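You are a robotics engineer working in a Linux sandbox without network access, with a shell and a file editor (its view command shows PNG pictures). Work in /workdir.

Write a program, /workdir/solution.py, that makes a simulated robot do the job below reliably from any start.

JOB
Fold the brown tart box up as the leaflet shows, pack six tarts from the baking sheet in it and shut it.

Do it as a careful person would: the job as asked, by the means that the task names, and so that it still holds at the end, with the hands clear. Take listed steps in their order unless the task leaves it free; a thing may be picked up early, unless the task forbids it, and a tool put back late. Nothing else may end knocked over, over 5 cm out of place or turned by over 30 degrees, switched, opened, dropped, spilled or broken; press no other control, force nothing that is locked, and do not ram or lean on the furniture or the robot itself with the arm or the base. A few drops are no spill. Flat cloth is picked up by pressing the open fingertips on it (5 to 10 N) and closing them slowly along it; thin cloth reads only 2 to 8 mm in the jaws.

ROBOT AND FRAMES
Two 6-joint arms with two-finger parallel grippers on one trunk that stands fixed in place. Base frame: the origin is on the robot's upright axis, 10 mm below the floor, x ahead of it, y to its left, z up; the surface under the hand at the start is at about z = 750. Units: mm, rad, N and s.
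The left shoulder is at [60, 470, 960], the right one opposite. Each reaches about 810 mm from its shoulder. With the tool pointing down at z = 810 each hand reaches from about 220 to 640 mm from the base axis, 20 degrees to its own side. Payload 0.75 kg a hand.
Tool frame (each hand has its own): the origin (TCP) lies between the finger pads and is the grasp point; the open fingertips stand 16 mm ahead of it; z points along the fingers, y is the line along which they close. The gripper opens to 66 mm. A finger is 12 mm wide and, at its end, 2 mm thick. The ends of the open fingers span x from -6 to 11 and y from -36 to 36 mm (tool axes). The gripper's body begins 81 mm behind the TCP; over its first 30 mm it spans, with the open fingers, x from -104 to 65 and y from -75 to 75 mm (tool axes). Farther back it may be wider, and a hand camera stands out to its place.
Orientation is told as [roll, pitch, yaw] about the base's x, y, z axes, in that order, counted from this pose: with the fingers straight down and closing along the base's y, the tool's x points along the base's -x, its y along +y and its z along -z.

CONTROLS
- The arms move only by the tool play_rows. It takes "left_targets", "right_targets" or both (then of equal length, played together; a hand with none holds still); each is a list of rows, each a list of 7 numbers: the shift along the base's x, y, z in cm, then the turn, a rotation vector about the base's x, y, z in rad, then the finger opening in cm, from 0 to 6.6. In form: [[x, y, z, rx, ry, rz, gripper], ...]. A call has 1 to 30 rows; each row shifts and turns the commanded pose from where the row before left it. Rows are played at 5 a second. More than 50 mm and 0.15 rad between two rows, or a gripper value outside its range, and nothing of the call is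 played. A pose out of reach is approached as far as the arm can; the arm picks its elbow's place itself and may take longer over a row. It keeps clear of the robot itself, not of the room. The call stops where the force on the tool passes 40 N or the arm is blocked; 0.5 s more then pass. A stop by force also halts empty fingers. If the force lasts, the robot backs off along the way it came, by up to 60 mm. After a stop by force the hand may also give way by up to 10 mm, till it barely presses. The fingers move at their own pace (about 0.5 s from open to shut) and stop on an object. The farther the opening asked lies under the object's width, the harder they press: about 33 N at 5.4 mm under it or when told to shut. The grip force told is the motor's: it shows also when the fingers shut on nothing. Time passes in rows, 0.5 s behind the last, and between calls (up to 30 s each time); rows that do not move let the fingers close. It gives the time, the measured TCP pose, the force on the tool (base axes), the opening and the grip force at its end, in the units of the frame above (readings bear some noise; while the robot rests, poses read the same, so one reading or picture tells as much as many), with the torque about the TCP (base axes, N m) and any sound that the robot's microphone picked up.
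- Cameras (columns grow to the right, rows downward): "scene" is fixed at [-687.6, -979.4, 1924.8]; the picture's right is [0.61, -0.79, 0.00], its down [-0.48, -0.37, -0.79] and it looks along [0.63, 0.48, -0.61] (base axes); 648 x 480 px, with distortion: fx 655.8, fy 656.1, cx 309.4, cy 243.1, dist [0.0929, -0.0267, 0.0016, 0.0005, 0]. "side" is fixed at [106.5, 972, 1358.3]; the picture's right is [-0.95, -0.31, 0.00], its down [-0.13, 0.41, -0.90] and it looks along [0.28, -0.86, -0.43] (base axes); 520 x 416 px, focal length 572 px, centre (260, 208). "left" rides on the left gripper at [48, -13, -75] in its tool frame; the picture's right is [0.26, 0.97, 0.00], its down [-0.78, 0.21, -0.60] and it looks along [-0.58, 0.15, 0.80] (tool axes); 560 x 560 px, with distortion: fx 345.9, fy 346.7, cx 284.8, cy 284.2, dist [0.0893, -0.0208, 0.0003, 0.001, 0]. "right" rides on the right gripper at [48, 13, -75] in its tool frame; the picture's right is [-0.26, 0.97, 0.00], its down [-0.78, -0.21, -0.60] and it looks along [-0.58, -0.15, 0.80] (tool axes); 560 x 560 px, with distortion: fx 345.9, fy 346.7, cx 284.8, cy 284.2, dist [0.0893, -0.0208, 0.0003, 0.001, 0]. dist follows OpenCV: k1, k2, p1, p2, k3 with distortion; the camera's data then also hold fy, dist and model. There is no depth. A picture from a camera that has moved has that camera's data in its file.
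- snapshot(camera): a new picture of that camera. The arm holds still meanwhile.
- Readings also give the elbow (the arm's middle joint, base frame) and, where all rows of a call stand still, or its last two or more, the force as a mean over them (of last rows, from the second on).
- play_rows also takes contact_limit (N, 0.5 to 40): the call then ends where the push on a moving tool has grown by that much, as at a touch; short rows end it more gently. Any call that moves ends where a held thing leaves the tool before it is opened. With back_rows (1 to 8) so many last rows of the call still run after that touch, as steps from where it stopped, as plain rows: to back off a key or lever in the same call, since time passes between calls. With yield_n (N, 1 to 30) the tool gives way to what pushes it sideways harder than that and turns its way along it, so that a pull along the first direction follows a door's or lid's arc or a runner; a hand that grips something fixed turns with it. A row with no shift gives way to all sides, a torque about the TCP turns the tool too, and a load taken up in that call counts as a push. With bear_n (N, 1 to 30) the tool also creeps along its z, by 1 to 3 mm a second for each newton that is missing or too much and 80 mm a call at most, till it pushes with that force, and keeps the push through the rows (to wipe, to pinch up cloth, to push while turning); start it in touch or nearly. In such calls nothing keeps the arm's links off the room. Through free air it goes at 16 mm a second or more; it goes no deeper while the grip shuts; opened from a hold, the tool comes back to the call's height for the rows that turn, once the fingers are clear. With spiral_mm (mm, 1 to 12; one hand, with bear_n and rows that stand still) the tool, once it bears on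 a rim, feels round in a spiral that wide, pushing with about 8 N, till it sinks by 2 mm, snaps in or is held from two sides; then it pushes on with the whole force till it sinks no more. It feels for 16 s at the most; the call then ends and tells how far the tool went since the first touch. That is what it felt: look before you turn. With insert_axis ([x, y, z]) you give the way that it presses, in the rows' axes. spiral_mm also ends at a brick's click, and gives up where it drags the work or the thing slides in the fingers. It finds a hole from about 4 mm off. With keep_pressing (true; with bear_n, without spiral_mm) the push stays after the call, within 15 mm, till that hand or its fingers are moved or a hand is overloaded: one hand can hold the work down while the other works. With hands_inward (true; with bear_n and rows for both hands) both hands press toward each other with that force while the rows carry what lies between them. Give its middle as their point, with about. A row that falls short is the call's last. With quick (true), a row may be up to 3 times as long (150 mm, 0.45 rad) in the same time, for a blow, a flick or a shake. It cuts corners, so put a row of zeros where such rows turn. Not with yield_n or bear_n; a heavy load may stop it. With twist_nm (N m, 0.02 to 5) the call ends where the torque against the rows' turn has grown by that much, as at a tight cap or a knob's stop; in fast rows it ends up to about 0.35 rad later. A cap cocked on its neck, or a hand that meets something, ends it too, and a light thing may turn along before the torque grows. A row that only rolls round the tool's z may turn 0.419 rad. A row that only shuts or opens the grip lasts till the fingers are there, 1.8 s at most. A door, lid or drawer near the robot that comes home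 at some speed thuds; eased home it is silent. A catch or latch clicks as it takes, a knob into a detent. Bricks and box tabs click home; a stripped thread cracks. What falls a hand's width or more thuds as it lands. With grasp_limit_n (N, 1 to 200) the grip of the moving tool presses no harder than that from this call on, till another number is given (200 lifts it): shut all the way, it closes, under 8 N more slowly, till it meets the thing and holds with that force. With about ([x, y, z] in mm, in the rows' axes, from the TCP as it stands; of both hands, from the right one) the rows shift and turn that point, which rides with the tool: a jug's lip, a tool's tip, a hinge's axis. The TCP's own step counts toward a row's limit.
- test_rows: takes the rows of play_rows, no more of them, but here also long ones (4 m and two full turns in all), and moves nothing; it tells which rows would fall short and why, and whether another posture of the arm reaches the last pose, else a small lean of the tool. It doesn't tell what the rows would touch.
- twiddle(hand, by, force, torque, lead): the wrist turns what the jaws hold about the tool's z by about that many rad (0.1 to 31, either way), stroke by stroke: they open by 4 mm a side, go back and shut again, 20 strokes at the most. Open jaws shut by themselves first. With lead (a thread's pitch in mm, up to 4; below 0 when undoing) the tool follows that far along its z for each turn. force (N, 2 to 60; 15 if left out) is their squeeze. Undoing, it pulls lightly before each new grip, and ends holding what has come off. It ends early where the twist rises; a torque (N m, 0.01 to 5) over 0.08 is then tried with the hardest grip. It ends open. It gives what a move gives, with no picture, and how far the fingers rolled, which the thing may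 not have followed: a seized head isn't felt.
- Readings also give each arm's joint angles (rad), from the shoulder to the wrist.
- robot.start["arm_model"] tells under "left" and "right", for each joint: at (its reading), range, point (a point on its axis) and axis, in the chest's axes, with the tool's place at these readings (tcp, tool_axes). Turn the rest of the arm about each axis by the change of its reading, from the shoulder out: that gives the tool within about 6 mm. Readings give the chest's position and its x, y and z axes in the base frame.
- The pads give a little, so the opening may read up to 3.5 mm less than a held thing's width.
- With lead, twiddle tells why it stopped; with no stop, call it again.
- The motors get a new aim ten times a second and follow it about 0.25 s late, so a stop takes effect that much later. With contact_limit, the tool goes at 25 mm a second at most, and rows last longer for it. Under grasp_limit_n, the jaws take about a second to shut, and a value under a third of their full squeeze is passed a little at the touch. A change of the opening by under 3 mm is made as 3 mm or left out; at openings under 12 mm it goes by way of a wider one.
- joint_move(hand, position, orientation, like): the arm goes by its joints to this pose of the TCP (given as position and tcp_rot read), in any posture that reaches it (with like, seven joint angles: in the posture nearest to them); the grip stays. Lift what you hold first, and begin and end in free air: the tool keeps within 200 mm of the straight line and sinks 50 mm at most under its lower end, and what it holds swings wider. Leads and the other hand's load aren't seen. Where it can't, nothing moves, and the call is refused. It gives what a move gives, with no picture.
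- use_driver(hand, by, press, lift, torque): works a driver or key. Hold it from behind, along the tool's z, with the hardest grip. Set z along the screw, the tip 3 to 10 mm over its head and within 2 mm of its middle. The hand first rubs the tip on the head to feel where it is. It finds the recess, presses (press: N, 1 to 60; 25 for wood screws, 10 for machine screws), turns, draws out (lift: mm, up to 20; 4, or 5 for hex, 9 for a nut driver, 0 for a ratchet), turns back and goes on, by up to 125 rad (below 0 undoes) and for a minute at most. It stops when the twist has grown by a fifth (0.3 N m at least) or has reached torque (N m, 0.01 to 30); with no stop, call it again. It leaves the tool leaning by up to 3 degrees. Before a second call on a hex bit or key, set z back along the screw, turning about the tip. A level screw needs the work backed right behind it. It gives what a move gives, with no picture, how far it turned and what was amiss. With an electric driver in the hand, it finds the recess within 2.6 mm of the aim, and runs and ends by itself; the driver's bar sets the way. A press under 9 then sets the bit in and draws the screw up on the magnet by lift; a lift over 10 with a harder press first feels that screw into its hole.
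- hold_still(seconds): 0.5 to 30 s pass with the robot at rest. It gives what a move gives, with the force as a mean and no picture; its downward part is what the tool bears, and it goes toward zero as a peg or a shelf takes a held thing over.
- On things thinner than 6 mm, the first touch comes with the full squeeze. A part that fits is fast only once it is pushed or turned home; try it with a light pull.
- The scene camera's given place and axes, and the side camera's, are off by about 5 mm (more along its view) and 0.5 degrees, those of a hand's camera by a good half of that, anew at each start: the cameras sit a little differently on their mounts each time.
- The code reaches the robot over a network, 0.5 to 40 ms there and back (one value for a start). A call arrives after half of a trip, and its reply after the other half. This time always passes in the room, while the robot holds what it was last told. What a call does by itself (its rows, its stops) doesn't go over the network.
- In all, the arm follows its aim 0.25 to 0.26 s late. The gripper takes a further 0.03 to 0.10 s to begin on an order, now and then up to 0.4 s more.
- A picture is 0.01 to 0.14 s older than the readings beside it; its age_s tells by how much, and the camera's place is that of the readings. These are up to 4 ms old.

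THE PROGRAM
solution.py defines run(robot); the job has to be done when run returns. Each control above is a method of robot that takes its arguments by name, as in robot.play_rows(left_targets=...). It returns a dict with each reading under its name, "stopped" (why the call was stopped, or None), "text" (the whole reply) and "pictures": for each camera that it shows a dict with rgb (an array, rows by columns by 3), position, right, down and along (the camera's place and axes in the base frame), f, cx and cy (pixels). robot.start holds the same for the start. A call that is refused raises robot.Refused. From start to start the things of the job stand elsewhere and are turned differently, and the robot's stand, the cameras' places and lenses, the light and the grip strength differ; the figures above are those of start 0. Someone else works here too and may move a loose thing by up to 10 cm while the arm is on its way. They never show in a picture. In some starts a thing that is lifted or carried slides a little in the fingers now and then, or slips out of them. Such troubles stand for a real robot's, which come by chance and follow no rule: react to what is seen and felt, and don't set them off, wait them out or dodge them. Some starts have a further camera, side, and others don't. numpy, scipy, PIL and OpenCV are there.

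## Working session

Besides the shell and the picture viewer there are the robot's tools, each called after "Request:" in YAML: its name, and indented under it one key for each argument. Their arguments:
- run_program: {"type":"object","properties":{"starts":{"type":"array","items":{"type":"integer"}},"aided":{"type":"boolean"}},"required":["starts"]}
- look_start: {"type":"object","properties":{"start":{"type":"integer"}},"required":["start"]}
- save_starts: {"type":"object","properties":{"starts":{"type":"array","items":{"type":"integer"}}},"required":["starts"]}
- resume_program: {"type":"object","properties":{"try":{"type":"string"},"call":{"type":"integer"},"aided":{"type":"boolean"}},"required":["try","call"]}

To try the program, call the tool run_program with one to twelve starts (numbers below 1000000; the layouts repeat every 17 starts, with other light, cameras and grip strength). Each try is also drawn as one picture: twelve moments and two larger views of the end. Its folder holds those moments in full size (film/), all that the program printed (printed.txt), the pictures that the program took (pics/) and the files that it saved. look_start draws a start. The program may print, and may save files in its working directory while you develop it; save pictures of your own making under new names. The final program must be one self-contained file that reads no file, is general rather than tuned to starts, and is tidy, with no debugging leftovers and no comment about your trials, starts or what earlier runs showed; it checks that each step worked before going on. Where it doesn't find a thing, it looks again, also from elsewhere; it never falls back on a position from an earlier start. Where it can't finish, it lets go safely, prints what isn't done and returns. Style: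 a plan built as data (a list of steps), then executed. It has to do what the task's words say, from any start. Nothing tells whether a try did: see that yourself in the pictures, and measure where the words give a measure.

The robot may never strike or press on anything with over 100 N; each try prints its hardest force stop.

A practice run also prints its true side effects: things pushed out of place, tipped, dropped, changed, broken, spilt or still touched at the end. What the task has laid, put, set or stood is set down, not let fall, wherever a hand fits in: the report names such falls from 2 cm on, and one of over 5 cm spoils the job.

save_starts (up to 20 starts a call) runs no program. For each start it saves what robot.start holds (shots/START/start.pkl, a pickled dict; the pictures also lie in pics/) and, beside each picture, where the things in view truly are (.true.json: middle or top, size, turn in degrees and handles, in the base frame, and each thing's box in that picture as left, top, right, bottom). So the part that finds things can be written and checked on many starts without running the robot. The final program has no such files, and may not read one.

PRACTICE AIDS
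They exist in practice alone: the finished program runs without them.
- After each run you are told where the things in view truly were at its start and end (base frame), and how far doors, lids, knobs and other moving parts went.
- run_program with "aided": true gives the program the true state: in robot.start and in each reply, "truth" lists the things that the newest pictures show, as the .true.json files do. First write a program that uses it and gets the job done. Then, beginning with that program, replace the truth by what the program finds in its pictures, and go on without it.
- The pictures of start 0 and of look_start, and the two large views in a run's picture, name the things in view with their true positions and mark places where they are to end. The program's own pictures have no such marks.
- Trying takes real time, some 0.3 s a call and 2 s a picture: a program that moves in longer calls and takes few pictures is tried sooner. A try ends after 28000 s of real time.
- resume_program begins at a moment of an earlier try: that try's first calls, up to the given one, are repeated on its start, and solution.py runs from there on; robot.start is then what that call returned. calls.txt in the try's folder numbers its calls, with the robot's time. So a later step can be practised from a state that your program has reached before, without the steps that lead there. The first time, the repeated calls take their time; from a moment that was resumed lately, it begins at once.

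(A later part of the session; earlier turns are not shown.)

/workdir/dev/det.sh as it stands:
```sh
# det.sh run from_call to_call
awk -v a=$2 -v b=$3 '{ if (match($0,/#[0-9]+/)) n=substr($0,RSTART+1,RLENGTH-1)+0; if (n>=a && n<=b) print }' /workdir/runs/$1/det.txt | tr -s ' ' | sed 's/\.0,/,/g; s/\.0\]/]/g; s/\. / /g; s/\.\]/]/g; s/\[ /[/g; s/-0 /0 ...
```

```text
truly, at the start (base frame, mm): brown tart box middle [261.0, -219.0, 747.0], turned -179.0 degrees; tart middle [373.0, 194.0, 760.0], turned -57.0 degrees; brown tart box inside top [261.0, -221.0, 749.0], turned -179.0 degrees; tart middle [422.0, 251.0, 760.0], turned 17.0 degrees; tart middle [391.0, 80.0, 760.0], turned -94.0 degrees; tart middle [488.0, 194.0, 760.0], turned 54.0 degrees; tart middle [324.0, 137.0, 760.0], turned -131.0 degrees; tart middle [440.0, 137.0, 760.0], turned -20.0 degrees; brown tart box left front ear middle [392.0, -110.0, 747.0], turned to -0.0 degrees (shut 90.0, open 0.0); brown tart box front wall middle [260.0, -112.0, 747.0], turned to -0.0 degrees (shut 90.0, open 0.0); brown tart box wall top middle [259.0, -83.0, 747.0], turned to -0.0 degrees (shut 90.0, open 0.0); brown tart box inner wall middle [259.0, -55.0, 747.0], turned to -0.0 degrees (shut 90.0, open 0.0); brown tart box left side middle [393.0, -217.0, 747.0], turned to 0.0 degrees (shut 90.0, open 0.0); baking sheet middle [406.0, 166.0, 751.0], turned -41.0 degrees; brown tart box left back ear middle [395.0, -324.0, 747.0], turned to 0.0 degrees (shut 90.0, open 0.0); brown tart box back wall middle [263.0, -327.0, 747.0], turned to -0.0 degrees (shut 90.0, open 0.0)
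truly, at the end (base frame, mm): brown tart box middle [426.0, -411.0, 747.0], turned -177.0 degrees; tart middle [373.0, 194.0, 760.0], turned -57.0 degrees; brown tart box inside top [426.0, -413.0, 749.0], turned -177.0 degrees; tart middle [422.0, 251.0, 760.0], turned 17.0 degrees; tart middle [391.0, 80.0, 760.0], turned -94.0 degrees; tart middle [488.0, 194.0, 760.0], turned 54.0 degrees; tart middle [324.0, 137.0, 760.0], turned -131.0 degrees; tart middle [440.0, 137.0, 760.0], turned -20.0 degrees; brown tart box wall top middle [422.0, -333.0, 799.0], turned to 78.5 degrees (shut 90.0, open 0.0); brown tart box inner wall middle [422.0, -337.0, 775.0], turned to 100.6 degrees (shut 90.0, open 0.0); brown tart box front wall middle [421.0, -330.0, 773.0], turned to 89.6 degrees (shut 90.0, open 0.0); brown tart box left side middle [532.0, -406.0, 773.0], turned to 90.1 degrees (shut 90.0, open 0.0); brown tart box left front ear middle [499.0, -329.0, 773.0], turned to 89.6 degrees (shut 90.0, open 0.0); brown tart box left back ear middle [509.0, -489.0, 773.0], turned to 82.3 degrees (shut 90.0, open 0.0); brown tart box right side middle [320.0, -417.0, 773.0], turned to 90.0 degrees (shut 90.0, open 0.0); brown tart box right back ear middle [352.0, -498.0, 773.0], turned to 80.8 degrees (shut 90.0, open 0.0)
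truly, parts that move: brown tart box left front ear turns from 90 (shut) to 0 (open) degrees: -0 at the start, -23.3 to 134.9 on the way, 89.6 at the end; brown tart box front wall turns from 90 (shut) to 0 (open) degrees: -0 at the start, -3.6 to 90.6 on the way, 89.6 at the end; brown tart box wall top turns from 90 (shut) to 0 (open) degrees: -0 at the start, -0 to 80.2 on the way, 78.5 at the end; brown tart box inner wall turns from 90 (shut) to 0 (open) degrees: -0 at the start, -0 to 137.5 on the way, 100.6 at the end; brown tart box left side turns from 90 (shut) to 0 (open) degrees: 0 at the start, 0 to 144 on the way, 90.1 at the end; brown tart box left back ear turns from 90 (shut) to 0 (open) degrees: 0 at the start, -23.2 to 145.8 on the way, 82.3 at the end; brown tart box back wall turns from 90 (shut) to 0 (open) degrees: -0 at the start, -0.2 to 0.5 on the way, -0 at the end; brown tart box lid turns from 90 (shut) to 0 (open) degrees: 0 at the start, -0.1 to 0.2 on the way, -0 at the end

start 24: the program ran to its end; ended at 1204 s after 684 calls; force stops 0; side effects: none; picture: runs/071_start24/film.png
truly, at the start (base frame, mm): brown tart box middle [359.0, -227.0, 742.0], turned -173.0 degrees; tart middle [471.0, 154.0, 755.0], turned -17.0 degrees; brown tart box inside top [359.0, -229.0, 743.0], turned -173.0 degrees; tart middle [420.0, 87.0, 755.0], turned -91.0 degrees; tart middle [453.0, 274.0, 755.0], turned 20.0 degrees; tart middle [402.0, 207.0, 755.0], turned -54.0 degrees; tart middle [350.0, 140.0, 755.0], turned -128.0 degrees; tart middle [523.0, 220.0, 755.0], turned 57.0 degrees; brown tart box wall top middle [343.0, -92.0, 742.0], turned to -0.0 degrees (shut 90.0, open 0.0); brown tart box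 inner wall middle [340.0, -64.0, 742.0], turned to -0.0 degrees (shut 90.0, open 0.0); brown tart box front wall middle [347.0, -121.0, 742.0], turned to -0.0 degrees (shut 90.0, open 0.0); baking sheet middle [436.0, 180.0, 745.0], turned -38.0 degrees; brown tart box right front ear middle [216.0, -136.0, 742.0], turned to -0.0 degrees (shut 90.0, open 0.0); brown tart box left front ear middle [478.0, -105.0, 742.0], turned to -0.0 degrees (shut 90.0, open 0.0); brown tart box right side middle [228.0, -243.0, 742.0], turned to 0.0 degrees (shut 90.0, open 0.0); brown tart box left side middle [491.0, -212.0, 742.0], turned to 0.0 degrees (shut 90.0, open 0.0)
truly, at the end (base frame, mm): brown tart box middle [419.0, -196.0, 742.0], turned 180.0 degrees; tart middle [471.0, 154.0, 755.0], turned -17.0 degrees; brown tart box inside top [419.0, -198.0, 743.0], turned 180.0 degrees; tart middle [420.0, 87.0, 755.0], turned -91.0 degrees; tart middle [453.0, 274.0, 755.0], turned 20.0 degrees; tart middle [402.0, 207.0, 755.0], turned -54.0 degrees; tart middle [350.0, 140.0, 755.0], turned -128.0 degrees; tart middle [523.0, 220.0, 755.0], turned 57.0 degrees; brown tart box right lid wing middle [295.0, -408.0, 742.0], turned to 0.0 degrees (shut 90.0, open 0.0); brown tart box right back ear middle [286.0, -302.0, 742.0], turned to 0.1 degrees (shut 90.0, open 0.0); brown tart box lid middle [417.0, -406.0, 742.0], turned to 0.0 degrees (shut 90.0, open 0.0); brown tart box back wall middle [418.0, -304.0, 742.0], turned to -0.0 degrees (shut 90.0, open 0.0); brown tart box left back ear middle [530.0, -304.0, 767.0], turned to -4.9 degrees (shut 90.0, open 0.0); brown tart box lid flap middle [416.0, -503.0, 742.0], turned to 0.0 degrees (shut 90.0, open 0.0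); brown tart box right side middle [287.0, -195.0, 742.0], turned to 1.5 degrees (shut 90.0, open 0.0); brown tart box left lid wing middle [539.0, -410.0, 742.0], turned to 0.0 degrees (shut 90.0, open 0.0)
truly, parts that move: brown tart box wall top turns from 90 (shut) to 0 (open) degrees: -0 at the start, -0 to -0 on the way, -0 at the end; brown tart box inner wall turns from 90 (shut) to 0 (open) degrees: -0 at the start, -0 to -0 on the way, -0 at the end; brown tart box front wall turns from 90 (shut) to 0 (open) degrees: -0 at the start, -0 to 0.2 on the way, 0.1 at the end; brown tart box right front ear turns from 90 (shut) to 0 (open) degrees: -0 at the start, -0 to 0.2 on the way, 0.1 at the end; brown tart box left front ear turns from 90 (shut) to 0 (open) degrees: -0 at the start, -17.8 to -0 on the way, -4.9 at the end; brown tart box right side turns from 90 (shut) to 0 (open) degrees: 0 at the start, 0 to 1.5 on the way, 1.5 at the end; brown tart box left side turns from 90 (shut) to 0 (open) degrees: 0 at the start, 0 to 142.7 on the way, 82.1 at the end; brown tart box right back ear turns from 90 (shut) to 0 (open) degrees: 0 at the start, 0 to 0.1 on the way, 0.1 at the end

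start 25: the program ran to its end; ended at 1387 s after 703 calls; force stops 2, the hardest at 45 N; side effects: none; picture: runs/071_start25/film.png
truly, at the start (base frame, mm): brown tart box middle [441.0, -288.0, 742.0], turned -169.0 degrees; tart middle [383.0, 31.0, 755.0], turned 153.0 degrees; brown tart box inside top [441.0, -290.0, 743.0], turned -169.0 degrees; tart middle [462.0, 38.0, 755.0], turned 79.0 degrees; tart middle [535.0, 128.0, 755.0], turned 42.0 degrees; tart middle [376.0, 115.0, 755.0], turned -170.0 degrees; tart middle [542.0, 45.0, 755.0], turned 5.0 degrees; tart middle [455.0, 122.0, 755.0], turned 116.0 degrees; brown tart box front wall middle [420.0, -183.0, 742.0], turned to -0.0 degrees (shut 90.0, open 0.0); brown tart box wall top middle [414.0, -155.0, 742.0], turned to -0.0 degrees (shut 90.0, open 0.0); brown tart box inner wall middle [409.0, -127.0, 742.0], turned to -0.0 degrees (shut 90.0, open 0.0); brown tart box right front ear middle [290.0, -208.0, 742.0], turned to -0.0 degrees (shut 90.0, open 0.0); brown tart box right side middle [311.0, -314.0, 742.0], turned to 0.0 degrees (shut 90.0, open 0.0); brown tart box left front ear middle [550.0, -157.0, 742.0], turned to -0.0 degrees (shut 90.0, open 0.0); baking sheet middle [459.0, 80.0, 746.0], turned 95.0 degrees; brown tart box left side middle [570.0, -263.0, 742.0], turned to 0.0 degrees (shut 90.0, open 0.0)
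truly, at the end (base frame, mm): brown tart box middle [419.0, -41.0, 761.0], turned 118.0 degrees; tart middle [383.0, 32.0, 755.0], turned 153.0 degrees; brown tart box inside top [417.0, -42.0, 763.0], turned 118.0 degrees; tart middle [462.0, 38.0, 755.0], turned 79.0 degrees; tart middle [535.0, 128.0, 755.0], turned 42.0 degrees; tart middle [376.0, 115.0, 755.0], turned -170.0 degrees; tart middle [542.0, 45.0, 755.0], turned 5.0 degrees; tart middle [455.0, 122.0, 755.0], turned 116.0 degrees; brown tart box left lid wing middle [287.0, -247.0, 744.0], turned to 0.7 degrees (shut 90.0, open 0.0); brown tart box right side middle [368.0, 52.0, 797.0], turned to 85.4 degrees (shut 90.0, open 0.0); brown tart box right front ear middle [453.0, 63.0, 800.0], turned to 85.4 degrees (shut 90.0, open 0.0); brown tart box lid flap middle [147.0, -184.0, 755.0], turned to 0.6 degrees (shut 90.0, open 0.0); brown tart box left back ear middle [383.0, -153.0, 778.0], turned to 80.7 degrees (shut 90.0, open 0.0); baking sheet middle [459.0, 80.0, 746.0], turned 95.0 degrees
truly, parts that move: brown tart box front wall turns from 90 (shut) to 0 (open) degrees: -0 at the start, -2.6 to 83.2 on the way, 45.4 at the end; brown tart box wall top turns from 90 (shut) to 0 (open) degrees: -0 at the start, -0 to 20.6 on the way, 8.2 at the end; brown tart box inner wall turns from 90 (shut) to 0 (open) degrees: -0 at the start, -0 to 142.4 on the way, 83.2 at the end; brown tart box right front ear turns from 90 (shut) to 0 (open) degrees: -0 at the start, -28.9 to 147.3 on the way, 85.4 at the end; brown tart box right side turns from 90 (shut) to 0 (open) degrees: 0 at the start, 0 to 147.1 on the way, 85.4 at the end; brown tart box left front ear turns from 90 (shut) to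 0 (open) degrees: -0 at the start, -37.1 to 139.1 on the way, 81.7 at the end; brown tart box left side turns from 90 (shut) to 0 (open) degrees: 0 at the start, 0 to 148.9 on the way, 84.7 at the end; brown tart box back wall turns from 90 (shut) to 0 (open) degrees: -0 at the start, -0.3 to 0.7 on the way, 0.7 at the end

start 27: the program ran to its end; ended at 2629 s after 1433 calls; force stops 0; side effects: none; picture: runs/071_start27/film.png
truly, at the start (base frame, mm): brown tart box middle [362.0, -92.0, 747.0], turned -152.0 degrees; tart middle [402.0, 257.0, 760.0], turned -14.0 degrees; brown tart box inside top [363.0, -94.0, 748.0], turned -152.0 degrees; tart middle [283.0, 237.0, 760.0], turned -125.0 degrees; tart middle [450.0, 326.0, 760.0], turned 60.0 degrees; tart middle [331.0, 306.0, 760.0], turned -51.0 degrees; tart middle [378.0, 375.0, 760.0], turned 23.0 degrees; tart middle [354.0, 188.0, 760.0], turned -88.0 degrees; brown tart box front wall middle [313.0, 3.0, 747.0], turned to -0.0 degrees (shut 90.0, open 0.0); brown tart box wall top middle [299.0, 29.0, 747.0], turned to -0.0 degrees (shut 90.0, open 0.0); brown tart box inner wall middle [286.0, 54.0, 747.0], turned to -0.0 degrees (shut 90.0, open 0.0); brown tart box left front ear middle [430.0, 64.0, 747.0], turned to -0.0 degrees (shut 90.0, open 0.0); brown tart box left side middle [480.0, -31.0, 747.0], turned to 0.0 degrees (shut 90.0, open 0.0); baking sheet middle [366.0, 281.0, 750.0], turned -35.0 degrees; brown tart box right front ear middle [196.0, -58.0, 747.0], turned to -0.0 degrees (shut 90.0, open 0.0); brown tart box right side middle [245.0, -153.0, 747.0], turned to 0.0 degrees (shut 90.0, open 0.0)
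truly, at the end (base frame, mm): brown tart box middle [364.0, -33.0, 747.0], turned 179.0 degrees; tart middle [423.0, -70.0, 759.0], turned -29.0 degrees; brown tart box inside top [364.0, -35.0, 748.0], turned 179.0 degrees; tart middle [303.0, -66.0, 759.0], turned -94.0 degrees; tart middle [362.0, -67.0, 759.0], turned 35.0 degrees; tart middle [421.0, -6.0, 759.0], turned -125.0 degrees; tart middle [308.0, -9.0, 759.0], turned 58.0 degrees; tart middle [365.0, -5.0, 759.0], turned 3.0 degrees; baking sheet middle [366.0, 281.0, 750.0], turned -35.0 degrees; tart box leaflet middle [722.0, -177.0, 878.0], turned -94.0 degrees; brown tart box left back ear middle [441.0, -112.0, 773.0], turned to 89.8 degrees (shut 90.0, open 0.0); brown tart box back wall middle [363.0, -116.0, 772.0], turned to 87.6 degrees (shut 90.0, open 0.0); brown tart box left lid wing middle [466.0, -39.0, 776.0], turned to 90.0 degrees (shut 90.0, open 0.0); brown tart box left side middle [471.0, -34.0, 772.0], turned to 89.5 degrees (shut 90.0, open 0.0); brown tart box lid middle [364.0, -40.0, 796.0], turned to 94.0 degrees (shut 90.0, open 0.0); brown tart box right back ear middle [285.0, -110.0, 772.0], turned to 89.5 degrees (shut 90.0, open 0.0)
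truly, parts that move: brown tart box front wall turns from 90 (shut) to 0 (open) degrees: -0 at the start, -4.4 to 90.6 on the way, 89.7 at the end; brown tart box wall top turns from 90 (shut) to 0 (open) degrees: -0 at the start, -0 to 80.7 on the way, 74.8 at the end; brown tart box inner wall turns from 90 (shut) to 0 (open) degrees: -0 at the start, -0 to 127.6 on the way, 104.1 at the end; brown tart box left front ear turns from 90 (shut) to 0 (open) degrees: -0 at the start, -34 to 136.1 on the way, 89.6 at the end; brown tart box left side turns from 90 (shut) to 0 (open) degrees: 0 at the start, 0 to 148.3 on the way, 89.5 at the end; brown tart box right front ear turns from 90 (shut) to 0 (open) degrees: -0 at the start, -13.5 to 149 on the way, 89.6 at the end; brown tart box right side turns from 90 (shut) to 0 (open) degrees: 0 at the start, 0 to 141 on the way, 90.1 at the end; brown tart box back wall turns from 90 (shut) to 0 (open) degrees: -0 at the start, -0.3 to 90.5 on the way, 87.6 at the end

start 29: the program crashed; ended at 1 s after 4 calls; force stops 0; side effects: none; picture: runs/071_start29/film.png
truly, at the start (base frame, mm): brown tart box middle [403.0, -92.0, 746.0], turned 166.0 degrees; tart middle [402.0, 291.0, 759.0], turned -9.0 degrees; brown tart box inside top [402.0, -94.0, 748.0], turned 166.0 degrees; tart middle [411.0, 215.0, 759.0], turned -83.0 degrees; tart middle [486.0, 301.0, 759.0], turned 28.0 degrees; tart middle [477.0, 377.0, 759.0], turned 102.0 degrees; tart middle [495.0, 225.0, 759.0], turned -46.0 degrees; tart middle [393.0, 367.0, 759.0], turned 65.0 degrees; baking sheet middle [444.0, 296.0, 750.0], turned 7.0 degrees; brown tart box right front ear middle [301.0, 44.0, 746.0],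 turned to -0.0 degrees (shut 90.0, open 0.0); brown tart box right side middle [275.0, -60.0, 746.0], turned to 0.0 degrees (shut 90.0, open 0.0); brown tart box front wall middle [429.0, 12.0, 746.0], turned to -0.0 degrees (shut 90.0, open 0.0); brown tart box wall top middle [436.0, 40.0, 746.0], turned to -0.0 degrees (shut 90.0, open 0.0); brown tart box inner wall middle [442.0, 68.0, 746.0], turned to -0.0 degrees (shut 90.0, open 0.0); brown tart box right back ear middle [249.0, -164.0, 746.0], turned to 0.0 degrees (shut 90.0, open 0.0); brown tart box back wall middle [377.0, -196.0, 746.0], turned to -0.0 degrees (shut 90.0, open 0.0)
truly, at the end (base frame, mm): brown tart box middle [403.0, -92.0, 746.0], turned 166.0 degrees; tart middle [402.0, 291.0, 759.0], turned -9.0 degrees; brown tart box inside top [402.0, -94.0, 748.0], turned 166.0 degrees; tart middle [411.0, 215.0, 759.0], turned -83.0 degrees; tart middle [486.0, 301.0, 759.0], turned 28.0 degrees; tart middle [477.0, 377.0, 759.0], turned 102.0 degrees; tart middle [495.0, 225.0, 759.0], turned -46.0 degrees; tart middle [393.0, 367.0, 759.0], turned 65.0 degrees; baking sheet middle [444.0, 296.0, 750.0], turned 7.0 degrees; brown tart box right front ear middle [301.0, 44.0, 746.0], turned to -0.0 degrees (shut 90.0, open 0.0); brown tart box right side middle [275.0, -60.0, 746.0], turned to 0.0 degrees (shut 90.0, open 0.0); brown tart box front wall middle [429.0, 12.0, 746.0], turned to -0.0 degrees (shut 90.0, open 0.0); brown tart box wall top middle [436.0, 40.0, 746.0], turned to -0.0 degrees (shut 90.0, open 0.0); brown tart box inner wall middle [442.0, 68.0, 746.0], turned to -0.0 degrees (shut 90.0, open 0.0); brown tart box right back ear middle [249.0, -164.0, 746.0],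 turned to 0.0 degrees (shut 90.0, open 0.0); brown tart box back wall middle [377.0, -196.0, 746.0], turned to -0.0 degrees (shut 90.0, open 0.0)
truly, parts that move: brown tart box right front ear turns from 90 (shut) to 0 (open) degrees: -0 at the start, -0 to -0 on the way, -0 at the end; brown tart box right side turns from 90 (shut) to 0 (open) degrees: 0 at the start, 0 to 0 on the way, 0 at the end; brown tart box front wall turns from 90 (shut) to 0 (open) degrees: -0 at the start, -0 to -0 on the way, -0 at the end; brown tart box wall top turns from 90 (shut) to 0 (open) degrees: -0 at the start, -0 to -0 on the way, -0 at the end; brown tart box inner wall turns from 90 (shut) to 0 (open) degrees: -0 at the start, -0 to -0 on the way, -0 at the end; brown tart box right back ear turns from 90 (shut) to 0 (open) degrees: 0 at the start, 0 to 0 on the way, 0 at the end; brown tart box back wall turns from 90 (shut) to 0 (open) degrees: -0 at the start, -0 to -0 on the way, -0 at the end
Traceback (most recent call last):
  File "solution.py", line 1886, in run
    def run(robot): dev_run(robot)
                    ~~~~~~~^^^^^^^
  File "solution.py", line 1865, in dev_run
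    m=WORKER(L); t0=time.time(); c0=time.process_time()
  File "solution.py", line 788, in __init__
    self.anchor(arm)
    ~~~~~~~~~~~^^^^^
  File "solution.py", line 259, in anchor
    self.take(self.robot.joint_move(hand=arm.name, position=arm.aim[0].tolist(),
              ~~~~~~~~~~~~~~~~~~~~~^^^^^^^^^^^^^^^^^^^^^^^^^^^^^^^^^^^^^^^^^^^^^
  File "solution.py", line 1826, in f
    o=getattr(s._r,name)(**kw); s._put(name,kw,o); return o
Refused: it found no way there; nothing moved

start 30: the program ran to its end; ended at 3062 s after 1736 calls; force stops 3, the hardest at 43 N; side effects: tart was let fall 4 cm into its place; picture: runs/071_start30/film.png
truly, at the start (base frame, mm): brown tart box middle [447.0, -168.0, 733.0], turned 175.0 degrees; tart middle [484.0, 215.0, 745.0], turned 15.0 degrees; brown tart box inside top [447.0, -169.0, 734.0], turned 175.0 degrees; tart middle [492.0, 292.0, 745.0], turned 89.0 degrees; tart middle [477.0, 138.0, 745.0], turned -59.0 degrees; tart middle [406.0, 300.0, 745.0], turned 52.0 degrees; tart middle [391.0, 146.0, 745.0], turned -96.0 degrees; tart middle [399.0, 223.0, 745.0], turned -22.0 degrees; baking sheet middle [441.0, 219.0, 736.0], turned -6.0 degrees; brown tart box right front ear middle [326.0, -48.0, 733.0], turned to -0.0 degrees (shut 90.0, open 0.0); brown tart box right side middle [316.0, -155.0, 733.0], turned to 0.0 degrees (shut 90.0, open 0.0); brown tart box front wall middle [457.0, -61.0, 733.0], turned to -0.0 degrees (shut 90.0, open 0.0); brown tart box wall top middle [460.0, -32.0, 733.0], turned to -0.0 degrees (shut 90.0, open 0.0); brown tart box inner wall middle [463.0, -4.0, 733.0], turned to -0.0 degrees (shut 90.0, open 0.0); brown tart box right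 back ear middle [306.0, -261.0, 733.0], turned to 0.0 degrees (shut 90.0, open 0.0); brown tart box back wall middle [437.0, -274.0, 733.0], turned to -0.0 degrees (shut 90.0, open 0.0)
truly, at the end (base frame, mm): brown tart box middle [339.0, -69.0, 733.0], turned -178.0 degrees; tart middle [400.0, -90.0, 745.0], turned 110.0 degrees; brown tart box inside top [339.0, -71.0, 734.0], turned -178.0 degrees; tart middle [274.0, -120.0, 745.0], turned -44.0 degrees; tart middle [343.0, -96.0, 745.0], turned -12.0 degrees; tart middle [401.0, -25.0, 745.0], turned 82.0 degrees; tart middle [287.0, -76.0, 757.0], turned -42.0 degrees; tart middle [339.0, -38.0, 745.0], turned -94.0 degrees; brown tart box lid flap middle [346.0, -343.0, 834.0], turned to 53.3 degrees (shut 90.0, open 0.0); brown tart box right front ear middle [257.0, 11.0, 760.0], turned to 81.7 degrees (shut 90.0, open 0.0); brown tart box inner wall middle [336.0, 31.0, 783.0], turned to 75.3 degrees (shut 90.0, open 0.0); brown tart box wall top middle [335.0, 52.0, 769.0], turned to 39.2 degrees (shut 90.0, open 0.0); brown tart box right lid wing middle [245.0, -266.0, 803.0], turned to 98.3 degrees (shut 90.0, open 0.0); brown tart box right side middle [231.0, -72.0, 759.0], turned to 86.2 degrees (shut 90.0, open 0.0); brown tart box front wall middle [336.0, 32.0, 749.0], turned to 39.3 degrees (shut 90.0, open 0.0); brown tart box lid middle [344.0, -268.0, 783.0], turned to -1.1 degrees (shut 90.0, open 0.0)
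truly, parts that move: brown tart box right front ear turns from 90 (shut) to 0 (open) degrees: -0 at the start, -40.5 to 142.1 on the way, 81.7 at the end; brown tart box right side turns from 90 (shut) to 0 (open) degrees: 0 at the start, 0 to 149.9 on the way, 86.2 at the end; brown tart box front wall turns from 90 (shut) to 0 (open) degrees: -0 at the start, -0.1 to 92 on the way, 39.3 at the end; brown tart box wall top turns from 90 (shut) to 0 (open) degrees: -0 at the start, -0.1 to 80.5 on the way, 39.2 at the end; brown tart box inner wall turns from 90 (shut) to 0 (open) degrees: -0 at the start, -0.3 to 149.7 on the way, 75.3 at the end; brown tart box right back ear turns from 90 (shut) to 0 (open) degrees: 0 at the start, -40.4 to 163.5 on the way, 92 at the end; brown tart box back wall turns from 90 (shut) to 0 (open) degrees: -0 at the start, -0.2 to 26.2 on the way, 24 at the end; brown tart box right lid wing turns from 90 (shut) to 0 (open) degrees: 0 at the start, 0 to 167.5 on the way, 98.3 at the end

start 31: the program ran to its end; ended at 909 s after 520 calls; force stops 0; side effects: none; picture: runs/071_start31/film.png
truly, at the start (base frame, mm): brown tart box middle [276.0, -85.0, 744.0], turned 166.0 degrees; tart middle [488.0, 234.0, 758.0], turned -17.0 degrees; brown tart box inside top [276.0, -87.0, 746.0], turned 166.0 degrees; tart middle [372.0, 255.0, 758.0], turned 20.0 degrees; tart middle [423.0, 186.0, 758.0], turned -54.0 degrees; tart middle [322.0, 324.0, 758.0], turned 94.0 degrees; tart middle [438.0, 303.0, 758.0], turned 57.0 degrees; tart middle [387.0, 372.0, 758.0], turned 131.0 degrees; brown tart box front wall middle [302.0, 19.0, 744.0], turned to -0.0 degrees (shut 90.0, open 0.0); brown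 tart box wall top middle [309.0, 47.0, 744.0], turned to -0.0 degrees (shut 90.0, open 0.0); brown tart box inner wall middle [316.0, 74.0, 744.0], turned to -0.0 degrees (shut 90.0, open 0.0); brown tart box left front ear middle [431.0, -13.0, 744.0], turned to -0.0 degrees (shut 90.0, open 0.0); brown tart box left side middle [405.0, -117.0, 744.0], turned to 0.0 degrees (shut 90.0, open 0.0); baking sheet middle [405.0, 279.0, 748.0], turned 36.0 degrees; brown tart box back wall middle [250.0, -189.0, 744.0], turned to -0.0 degrees (shut 90.0, open 0.0); brown tart box left back ear middle [379.0, -221.0, 744.0], turned to 0.0 degrees (shut 90.0, open 0.0)
truly, at the end (base frame, mm): brown tart box middle [267.0, -71.0, 744.0], turned 163.0 degrees; tart middle [488.0, 234.0, 758.0], turned -17.0 degrees; brown tart box inside top [266.0, -73.0, 746.0], turned 163.0 degrees; tart middle [372.0, 255.0, 758.0], turned 20.0 degrees; tart middle [423.0, 186.0, 758.0], turned -54.0 degrees; tart middle [322.0, 324.0, 758.0], turned 94.0 degrees; tart middle [438.0, 303.0, 758.0], turned 57.0 degrees; tart middle [387.0, 372.0, 758.0], turned 131.0 degrees; brown tart box left back ear middle [362.0, -212.0, 744.0], turned to 0.0 degrees (shut 90.0, open 0.0); brown tart box left side middle [393.0, -110.0, 744.0], turned to 0.2 degrees (shut 90.0, open 0.0); brown tart box left lid wing middle [321.0, -310.0, 744.0], turned to 0.0 degrees (shut 90.0, open 0.0); tart box leaflet middle [691.0, -110.0, 875.0], turned -90.0 degrees; baking sheet middle [405.0, 279.0, 748.0], turned 36.0 degrees; brown tart box back wall middle [235.0, -174.0, 744.0], turned to 0.0 degrees (shut 90.0, open 0.0); brown tart box left front ear middle [424.0, -7.0, 744.0], turned to 0.0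 degrees (shut 90.0, open 0.0); brown tart box lid middle [206.0, -271.0, 744.0], turned to -0.0 degrees (shut 90.0, open 0.0)
truly, parts that move: brown tart box front wall turns from 90 (shut) to 0 (open) degrees: -0 at the start, -0 to 0.1 on the way, 0 at the end; brown tart box wall top turns from 90 (shut) to 0 (open) degrees: -0 at the start, -0 to -0 on the way, -0 at the end; brown tart box inner wall turns from 90 (shut) to 0 (open) degrees: -0 at the start, -0 to -0 on the way, -0 at the end; brown tart box left front ear turns from 90 (shut) to 0 (open) degrees: -0 at the start, -0 to -0 on the way, 0 at the end; brown tart box left side turns from 90 (shut) to 0 (open) degrees: 0 at the start, 0 to 0.7 on the way, 0.2 at the end; brown tart box back wall turns from 90 (shut) to 0 (open) degrees: -0 at the start, -0 to -0 on the way, 0 at the end; brown tart box left back ear turns from 90 (shut) to 0 (open) degrees: 0 at the start, 0 to 0 on the way, 0 at the end; brown tart box lid turns from 90 (shut) to 0 (open) degrees: -0 at the start, -0 to -0 on the way, -0 at the end

start 32: the program ran to its end; ended at 1808 s after 991 calls; force stops 2, the hardest at 40 N; side effects: none; picture: runs/071_start32/film.png
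truly, at the start (base frame, mm): brown tart box middle [346.0, -71.0, 735.0], turned 162.0 degrees; tart middle [367.0, 355.0, 749.0], turned 88.0 degrees; brown tart box inside top [346.0, -73.0, 737.0], turned 162.0 degrees; tart middle [274.0, 240.0, 749.0], turned -124.0 degrees; tart middle [426.0, 307.0, 749.0], turned 51.0 degrees; tart middle [333.0, 192.0, 749.0], turned -161.0 degrees; tart middle [320.0, 298.0, 749.0], turned 162.0 degrees; tart middle [380.0, 250.0, 749.0], turned 125.0 degrees; brown tart box right front ear middle [254.0, 72.0, 735.0], turned to -0.0 degrees (shut 90.0, open 0.0); brown tart box right side middle [220.0, -30.0, 735.0], turned to 0.0 degrees (shut 90.0, open 0.0); brown tart box front wall middle [379.0, 31.0, 735.0], turned to -0.0 degrees (shut 90.0, open 0.0); brown tart box wall top middle [388.0, 59.0, 735.0], turned to -0.0 degrees (shut 90.0, open 0.0); brown tart box inner wall middle [397.0, 86.0, 735.0], turned to -0.0 degrees (shut 90.0, open 0.0); brown tart box right back ear middle [188.0, -132.0, 735.0], turned to 0.0 degrees (shut 90.0, open 0.0); brown tart box back wall middle [313.0, -173.0, 735.0], turned to -0.0 degrees (shut 90.0, open 0.0); brown tart box left front ear middle [505.0, -9.0, 735.0], turned to -0.0 degrees (shut 90.0, open 0.0)
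truly, at the end (base frame, mm): brown tart box middle [430.0, 159.0, 753.0], turned 159.0 degrees; tart middle [367.0, 355.0, 749.0], turned 88.0 degrees; brown tart box inside top [430.0, 157.0, 755.0], turned 159.0 degrees; tart middle [274.0, 240.0, 749.0], turned -124.0 degrees; tart middle [426.0, 307.0, 749.0], turned 51.0 degrees; tart middle [330.0, 193.0, 749.0], turned -164.0 degrees; tart middle [320.0, 298.0, 749.0], turned 162.0 degrees; tart middle [379.0, 250.0, 749.0], turned 125.0 degrees; brown tart box right front ear middle [389.0, 258.0, 790.0], turned to 88.3 degrees (shut 90.0, open 0.0); brown tart box inner wall middle [471.0, 247.0, 816.0], turned to 81.6 degrees (shut 90.0, open 0.0); brown tart box right side middle [333.0, 196.0, 789.0], turned to 89.0 degrees (shut 90.0, open 0.0); baking sheet middle [350.0, 274.0, 739.0], turned 141.0 degrees; brown tart box wall top middle [477.0, 265.0, 798.0], turned to 12.4 degrees (shut 90.0, open 0.0); brown tart box front wall middle [468.0, 249.0, 776.0], turned to 47.6 degrees (shut 90.0, open 0.0); brown tart box right back ear middle [329.0, 108.0, 784.0], turned to 79.3 degrees (shut 90.0, open 0.0); brown tart box left front ear middle [540.0, 205.0, 778.0], turned to 78.9 degrees (shut 90.0, open 0.0)
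truly, parts that move: brown tart box right front ear turns from 90 (shut) to 0 (open) degrees: -0 at the start, -46.3 to 152.7 on the way, 88.3 at the end; brown tart box right side turns from 90 (shut) to 0 (open) degrees: 0 at the start, 0 to 151.3 on the way, 89 at the end; brown tart box front wall turns from 90 (shut) to 0 (open) degrees: -0 at the start, -2.7 to 86.9 on the way, 47.6 at the end; brown tart box wall top turns from 90 (shut) to 0 (open) degrees: -0 at the start, -0 to 27.3 on the way, 12.4 at the end; brown tart box inner wall turns from 90 (shut) to 0 (open) degrees: -0 at the start, -0 to 140.2 on the way, 81.6 at the end; brown tart box right back ear turns from 90 (shut) to 0 (open) degrees: 0 at the start, -46.3 to 140.6 on the way, 79.3 at the end; brown tart box back wall turns from 90 (shut) to 0 (open) degrees: -0 at the start, -0 to 0.4 on the way, -0 at the end; brown tart box left front ear turns from 90 (shut) to 0 (open) degrees: -0 at the start, -5.8 to 137.2 on the way, 78.9 at the end

start 33: the program ran to its end; ended at 2869 s after 1712 calls; force stops 1, the hardest at 46 N; side effects: none; picture: runs/071_start33/film.png
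truly, at the start (base frame, mm): brown tart box middle [419.0, -265.0, 742.0], turned -170.0 degrees; tart middle [476.0, 145.0, 756.0], turned -79.0 degrees; brown tart box inside top [420.0, -267.0, 744.0], turned -170.0 degrees; tart middle [440.0, 40.0, 756.0], turned -116.0 degrees; tart middle [405.0, 109.0, 756.0], turned -153.0 degrees; tart middle [511.0, 77.0, 756.0], turned -42.0 degrees; tart middle [582.0, 113.0, 756.0], turned 32.0 degrees; tart middle [547.0, 181.0, 756.0], turned -5.0 degrees; brown tart box front wall middle [402.0, -160.0, 742.0], turned to -0.0 degrees (shut 90.0, open 0.0); brown tart box wall top middle [397.0, -131.0, 742.0], turned to -0.0 degrees (shut 90.0, open 0.0); brown tart box right front ear middle [271.0, -181.0, 742.0], turned to -0.0 degrees (shut 90.0, open 0.0); brown tart box inner wall middle [392.0, -103.0, 742.0], turned to -0.0 degrees (shut 90.0, open 0.0); brown tart box right side middle [289.0, -287.0, 742.0], turned to 0.0 degrees (shut 90.0, open 0.0); brown tart box left front ear middle [532.0, -137.0, 742.0], turned to -0.0 degrees (shut 90.0, open 0.0); brown tart box back wall middle [437.0, -371.0, 742.0], turned to -0.0 degrees (shut 90.0, open 0.0); brown tart box left side middle [550.0, -243.0, 742.0], turned to 0.0 degrees (shut 90.0, open 0.0)
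truly, at the end (base frame, mm): brown tart box middle [343.0, -94.0, 742.0], turned -179.0 degrees; tart middle [476.0, 146.0, 756.0], turned -79.0 degrees; brown tart box inside top [343.0, -96.0, 744.0], turned -179.0 degrees; tart middle [440.0, 41.0, 756.0], turned -116.0 degrees; tart middle [405.0, 110.0, 756.0], turned -153.0 degrees; tart middle [511.0, 77.0, 756.0], turned -42.0 degrees; tart middle [582.0, 113.0, 756.0], turned 32.0 degrees; tart middle [547.0, 182.0, 756.0], turned -5.0 degrees; brown tart box lid flap middle [348.0, -367.0, 847.0], turned to 50.8 degrees (shut 90.0, open 0.0); brown tart box right lid wing middle [245.0, -289.0, 815.0], turned to 90.6 degrees (shut 90.0, open 0.0); baking sheet middle [493.0, 111.0, 746.0], turned -63.0 degrees; brown tart box lid middle [347.0, -292.0, 795.0], turned to -0.5 degrees (shut 90.0, open 0.0); brown tart box left lid wing middle [449.0, -285.0, 815.0], turned to 90.2 degrees (shut 90.0, open 0.0); brown tart box left front ear middle [419.0, -14.0, 768.0], turned to 89.6 degrees (shut 90.0, open 0.0); brown tart box back wall middle [345.0, -199.0, 753.0], turned to 24.8 degrees (shut 90.0, open 0.0); brown tart box wall top middle [342.0, -16.0, 795.0], turned to 73.9 degrees (shut 90.0, open 0.0)
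truly, parts that move: brown tart box front wall turns from 90 (shut) to 0 (open) degrees: -0 at the start, -4 to 90.6 on the way, 89.7 at the end; brown tart box wall top turns from 90 (shut) to 0 (open) degrees: -0 at the start, -0 to 80.5 on the way, 73.9 at the end; brown tart box right front ear turns from 90 (shut) to 0 (open) degrees: -0 at the start, -61.3 to 147.9 on the way, 89.6 at the end; brown tart box inner wall turns from 90 (shut) to 0 (open) degrees: -0 at the start, -0 to 133.9 on the way, 105 at the end; brown tart box right side turns from 90 (shut) to 0 (open) degrees: 0 at the start, 0 to 155.7 on the way, 89.7 at the end; brown tart box left front ear turns from 90 (shut) to 0 (open) degrees: -0 at the start, -14.1 to 137.7 on the way, 89.6 at the end; brown tart box back wall turns from 90 (shut) to 0 (open) degrees: -0 at the start, -0.3 to 25.7 on the way, 24.8 at the end; brown tart box left side turns from 90 (shut) to 0 (open) degrees: 0 at the start, 0 to 141.4 on the way, 89.9 at the end
```

```bash
cd /workdir; python3 dev/sum.py 071 1 2 | sed 's/ OFF([^)]*)//g; s/mv([^)]*)/mv/g; s/ [FN][FB]E=[^ ;]*//g; s/[FN]S=//g; s/real.*//' | cut -c1-160
```

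```text
== 071_start19
1#87: 0; 2; 10; 35; 80; 89; 
2#219: mv 0; 5(0); mv 5(0); 5(0); 0; mv 0; mv 5(0); 7(2); 26(22); #400!40N BACK 35; mv 35; #427!41N BACK 35; 81; 89; FAILED the box is not to be seen end #943 t
== 071_start21
1#88: 0; 4(0); 0; 0; 0; 0; 0; 0; 0; 0; 0; 0; 0; 0; 0; 0; 0; FAILED the fold does not hold end #513 t=908 
== 071_start22
1#90: mv 0; 0; 3; 22; 55(50); 81; 89; 
2#238: mv 0; 0; 4; 29; 56; mv 55 NW=7(0); 85; end #1458 t=2762 
== 071_start23
1#89: 0; 0; 6; 23; mv 23; 53; 82; 
2#243: mv 0; mv 0; 0; 0; 0; 0; 0; mv 0; 0; 0; 0; 0; 0; mv 0; 0; 24; 44; 84; FAILED the fold does not hold end #1754 t=3168 
== 071_start24
1#88: mv 0; 0; 1; 2; 11; 34; 83; 
2#236: mv 0; 0; 0; 0; 0; 0; 0; 0; 0; 0; 0; 0; 1; 0; 1; 1; mv 1; 1; 2; FAILED the fold does not hold end #684 t=1204 
== 071_start25
1#91: mv 0; 0; 13; 35; 79; 87; 
2#217: mv 0; 26; 51; #290!45N BACK 86; FAILED the box is not to be seen end #703 t=1387 
== 071_start27
1#88: mv 0; 2; 9; 30; mv 30; 73; 86; 
2#230: mv 0; 5; 24; 51; mv 50; 82; end #1433 t=2629 
== 071_start29

== 071_start30
1#91: mv 0; 7; 25; 25; 51; 51; 83; 
2#226: mv 0; 0; 24; 53; mv 52; 86; FAILED not all six tarts are seen in the box end #1736 t=3062 
== 071_start31
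1#91: 0; 0; 0; 0; 0; 0; 0; 0; 0; 0; 0; 0; 0; 0; 0; 1; mv 1; 0; FAILED the fold does not hold end #520 t=909 
== 071_start32
1#90: 0; 0; mv 0; 0; 0; 0; 0; 0; 0; 2; 0; 2; 10; 32; 79; 
2#429: mv 0; 1; 26; 50; mv 49; #541!40N BACK 79; mv 78; 89; FAILED the box is not to be seen end #991 t=1808 
== 071_start33
1#90: 0; 15; mv 15; 38; 82; 
2#195: 2; 30; 81; 91; FAILED not all six tarts are seen in the box end #1712 t=2869 
```

```bash
cd /workdir; sh dev/det.sh 071_start21 85 135 | cut -c1-110
```

```text
-- 1 fold the far side up #88 t=152
 #90 r0 [131 0 76] e [0 0 -2] z [73.1 79.6] F [-5 -6 2] g 66/66 0 box=(330,-244,-25)
 glance [-1 1.8] 0.0 82/82 off [8 10] 0
 #93 r1 [130 0 20] e [-1 0 -1] z [16.9 23.4] F [1 0 4] g 66/66 0 
 #94 r2 [130 -1 9] e [-2 -1 -2] z [5.5 12 ] F [0 -1 3] g 66/66 0 O [1.7 0.5 0 ]
 #95 r3 [133 2 3] e [0 1 0] z [-0.1 6.4] F [-3 -4 12] g 65/66 0 O [1.7 0.5 0.3]
 #96 r4 [133 1 3] e [0 1 2] z [-0.1 4.9] F [1 -3 26] g 65/66 0 
 #97 r5 [133 1 2] e [0 1 2] z [-0.2 4.4] F [0 -2 32] g 65/66 0 
 #98 r6 [133 1 2] e [0 1 1] z [-0.2 3.8] F [2 0 22] g 66/66 0 
 #99 r7 [132 1 2] e [0 1 1] z [-0.2 3 ] F [3 1 22] g 66/66 0 
 #100 r8 [133 1 2] e [0 1 0] z [-0.2 2.7] F [2 0 25] g 66/66 0 
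 #101 r9 [133 1 2] e [0 1 0] z [0 2.4] F [6 3 23] g 66/66 0 
 #102 r10 [133 1 2] e [0 1 0] z [0.5 2.5] F [6 3 23] g 66/66 0 
 #103 r17 [129 2 2] e [-4 1 0] z [1.1 2.7] F [3 0 27] g 58/50 9 
 #105 r18 [117 -1 19] e [-3 -1 -4] z [3.7 34.1] F [7 4 21] g 46/45 0 box=(330,-243,-25)
 #107 r20 [122 0 26] e [-3 0 -1] z [3.6 47.2] F [-1 -2 9] g 64/66 0 box=(329,-243,-25)
 #108 r21 [134 1 77] e [1 0 -1] z [76.6 76.8] F [-2 -2 -2] g 66/66 0 
#114 look [340 -240] -25 309/315 off [9 7] 0 FS=3(0)
 #115 r0 [131 -1 76] e [0 -1 -2] z [72.9 79.3] F [-5 -5 2] g 66/66 0 
 glance [-0.7 1.5] 0.0 82/82 off [8 9] 0
 #118 r1 [131 -1 20] e [0 -1 -1] z [16.6 23 ] F [1 1 4] g 66/66 0 
 #119 r2 [130 -1 9] e [-2 -1 -2] z [5.4 11.9] F [-1 0 4] g 66/66 0 O [1.6 0.8 0 ]
 #120 r3 [133 3 3] e [0 2 0] z [-0.1 6.3] F [-4 -3 15] g 65/66 0 O [1.6 0.8 0.2]
 #121 r4 [133 3 2] e [1 2 2] z [-0.2 4.5] F [2 0 25] g 65/66 0 
 #122 r5 [133 3 2] e [0 2 2] z [-0.2 4.4] F [2 -1 29] g 65/66 0 
 #123 r6 [133 3 2] e [0 2 1] z [-0.2 3.9] F [2 -1 25] g 65/66 0 
 #124 r7 [133 3 2] e [0 2 1] z [0 3.3] F [4 2 22] g 65/66 0 
 #125 r8 [133 3 2] e [0 2 0] z [0 2.9] F [3 0 24] g 65/66 0 
 #126 r9 [133 3 2] e [0 2 0] z [0.2 2.6] F [5 1 25] g 66/66 0 
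 #127 r17 [129 3 2] e [-4 2 0] z [0.2 2.5] F [-2 -4 24] g 58/50 8 
 #129 r18 [116 1 18] e [-4 0 -4] z [4 32.3] F [6 4 20] g 43/45 0 box=(328,-242,-25)
 #131 r20 [122 2 26] e [-2 1 -1] z [3.6 47.1] F [2 1 6] g 64/66 0 
 #132 r21 [134 0 76] e [1 -1 -1] z [76.3 76.3] F [-2 -1 -3] g 65/66 0 
```

```bash
cd /workdir; python3 dev/sum.py 071 7 23 | sed 's/ OFF([^)]*)//g; s/mv([^)]*)/mv/g; s/ [FN][FB]E=[^ ;]*//g; s/real.*//; s/heard: //g; s/[FN]W=//g' | awk '/^==/{s=$2} s!~/21|24|29|31/' | grep -v '^\(8\|9\|12\|13\|15\|19\|20\)#' | sed 's/c\([23]\)=-\?[0-9]*(\(-\?[0-9]*\))/c\1=\2/g' | cut -c1-210
```

```text
== 071_start19
7#608: c2=7 c3=6; c2=11 c3=15; 
10#737: c2=12 c3=79; 
11#761: c1=20 c2=12 c3=80; c1=36 c2=12 c3=80; 
14#848: mv c1=32 c2=12 c3=79; gl2/96 BACK('the box has moved') #883 thud c1=48 c2=12 c3=80 0/677; c1=48 c2=12 c3=80 0/681; c1=48 c2=12 c3=80 0/678; c1=48 c2=12 c3=80 0/681; FAILED the box is not to be seen end 
== 071_start22
7#515: mv c2=1 c3=1; c2=2 c3=11; c2=3 c3=22; 
10#627: c2=5 c3=84; 
11#651: mv c1=-0 c2=5 c3=84; c1=12(17) c2=5 c3=84; c1=27 c2=5 c3=84; c1=46 c2=5 c3=84; 
14#754: mv c1=40(44) c2=5 c3=84; #813 click, click c1=90 c2=80 c3=99; 
16#824: mv 1; 22; 56; 100; 
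17#906: mv 1; 31; 84; 101; 
18#996: flap=27; flap=57; 
21#1075: mv c4=0; c1=90(67) c4=25; c1=90(67) c4=25; 
22#1130: mv c1=90(52); c1=90(52) 463/717; c1=90(52) 459/712; T0 T1 T1 T3 T4 T4 T6 
23#1370: gl56/217 BACK('the box has moved') c1=90(38) c4=24 lid=-1 flap=57; c1=90(38) c4=24 lid=-1 flap=57; c1=90(38) c4=24 lid=-1 flap=57; gl44/242 c1=90(40) c4=88 lid=108(92) flap=80; c1=90(40) c4=88 lid=108(
== 071_start23
7#788: mv c2=0 c3=0; c2=7 c3=5; c2=12 c3=13; 
10#931: c2=13 c3=80; 
11#955: mv c1=-0 c2=13 c3=79; c1=18 c2=13 c3=80; c1=32 c2=13 c3=79; mv c1=29 c2=13 c3=79; c1=50 c2=13 c3=71; 
14#1089: mv c1=47 c2=13 c3=71; #1147 click, click c1=90 c2=80 c3=99; c1=90 c2=79 c3=100; c1=90 c2=80 c3=99; c1=90 c2=79 c3=100; 
16#1321: mv 0; 6; 25; #1398!49N BACK 88; 
17#1406: mv 0; 1; 2; 34; 89; 
18#1524: flap=0; flap=0; flap=0; flap=1; flap=0; flap=0; flap=0; flap=0; flap=0; flap=1; FAILED the fold does not hold end #1754 t=3168 
== 071_start25
7#396: mv c2=0 c3=0; c2=6 c3=9; c2=7 c3=24; 
10#509: c2=8 c3=83; 
11#533: c1=20 c2=8 c3=83; c1=35 c2=8 c3=82; 
14#607: mv c1=34 c2=8 c3=82; gl8/89 BACK('the box has moved') c1=79(45) c2=8 c3=83 9/501; c1=29(45) c2=8 c3=83 174/401; c1=31(45) c2=8 c3=83 156/360; c1=33(45) c2=8 c3=83 188/404; FAILED the box is not to be se
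== 071_start27
7#482: c2=9 c3=2; c2=17 c3=5; 
10#625: c2=20 c3=72; 
11#649: c1=16(21) c2=20 c3=72; c1=29 c2=20 c3=72; mv c1=29 c2=20 c3=72; c1=48; 
14#752: mv c1=45 c2=20 c3=71; #815 click, click c1=90 c2=81 c3=98; 
16#828: mv 0; 16; 45; 96; 
17#910: mv 0; 30; 87; 
18#974: flap=0; flap=0; flap=1; flap=1; flap=27; flap=53; 
21#1152: mv c4=-0; c4=26; 
22#1192: mv ; T0 T1 T2 T3 T4 T5 T6 
23#1402: c4=88 lid=87(94) flap=86; end #1433 t=2629 
== 071_start30
7#456: c2=0 c3=-0; c2=1 c3=-0; c2=0 c3=12; c2=0 c3=30; 
10#597: c2=1 c3=87; 
11#621: c1=18 c2=2 c3=87; c1=31(35) c2=2 c3=87; c1=50 c2=1 c3=83; 
14#707: mv c1=48 c2=1 c3=83; c1=52 c2=39 c3=78; #818 click, click c1=90 c2=79 c3=100; 
16#833: mv 0; 21; 52(48); 96; 
17#917: mv 0; 26; 86; 98; 
18#1003: flap=1; flap=28; flap=54; 
21#1110: mv c4=-0; c1=90(69) c4=26; c1=90(69) c4=26; 
22#1165: mv c1=90(51) 409/718; c1=90(51) 410/730; c1=90(51) 406/727; c1=90(51) 405/723; T0 T1 T1 T2 T3 T4 #1398!43N #1399!40N #1400!40N TART:the tart cannot be carried on') T5 T4 T4 T4 T4 T4 T4 T4 T4 T5 TART:th
== 071_start32
7#666: c2=6 c3=5; c2=10 c3=15; 
10#777: c2=12 c3=81; 
11#801: c1=16(22) c2=12 c3=81; c1=35 c2=12 c3=76; 
14#875: mv c1=23(33) c2=12 c3=76; c1=41(45) c2=12 c3=76; #926!40N BACK c1=48 c2=12 c3=82 14/532; c1=48 c2=12 c3=82 15/540; c1=48 c2=12 c3=82 15/536; c1=48 c2=12 c3=82 14/534; FAILED the box is not to be seen en
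== 071_start33
7#372: c2=7 c3=4; c2=12 c3=11; 
10#500: c2=15 c3=78; 
11#524: c1=21 c2=15 c3=78; c1=39; 
14#594: mv c1=36 c2=15 c3=74; #654 click, click c1=90 c2=80 c3=98; 
16#667: mv 0; 18; 55(47); 94; 
17#752: mv 1; 33; 91; 
18#816: flap=0; flap=0; flap=0; flap=0; flap=0; flap=1; flap=3; flap=27; mv flap=27; flap=51; 
21#1101: c4=26; 
22#1126: stay(-1000) mv ; mv ; mv ; T0 TART:the tart is not where it was') T0 TART:the tart is not where it was') T0 TART:the tart is not where it was') T0 TART:the tart is not where it was') T0 TART:the tart i
```

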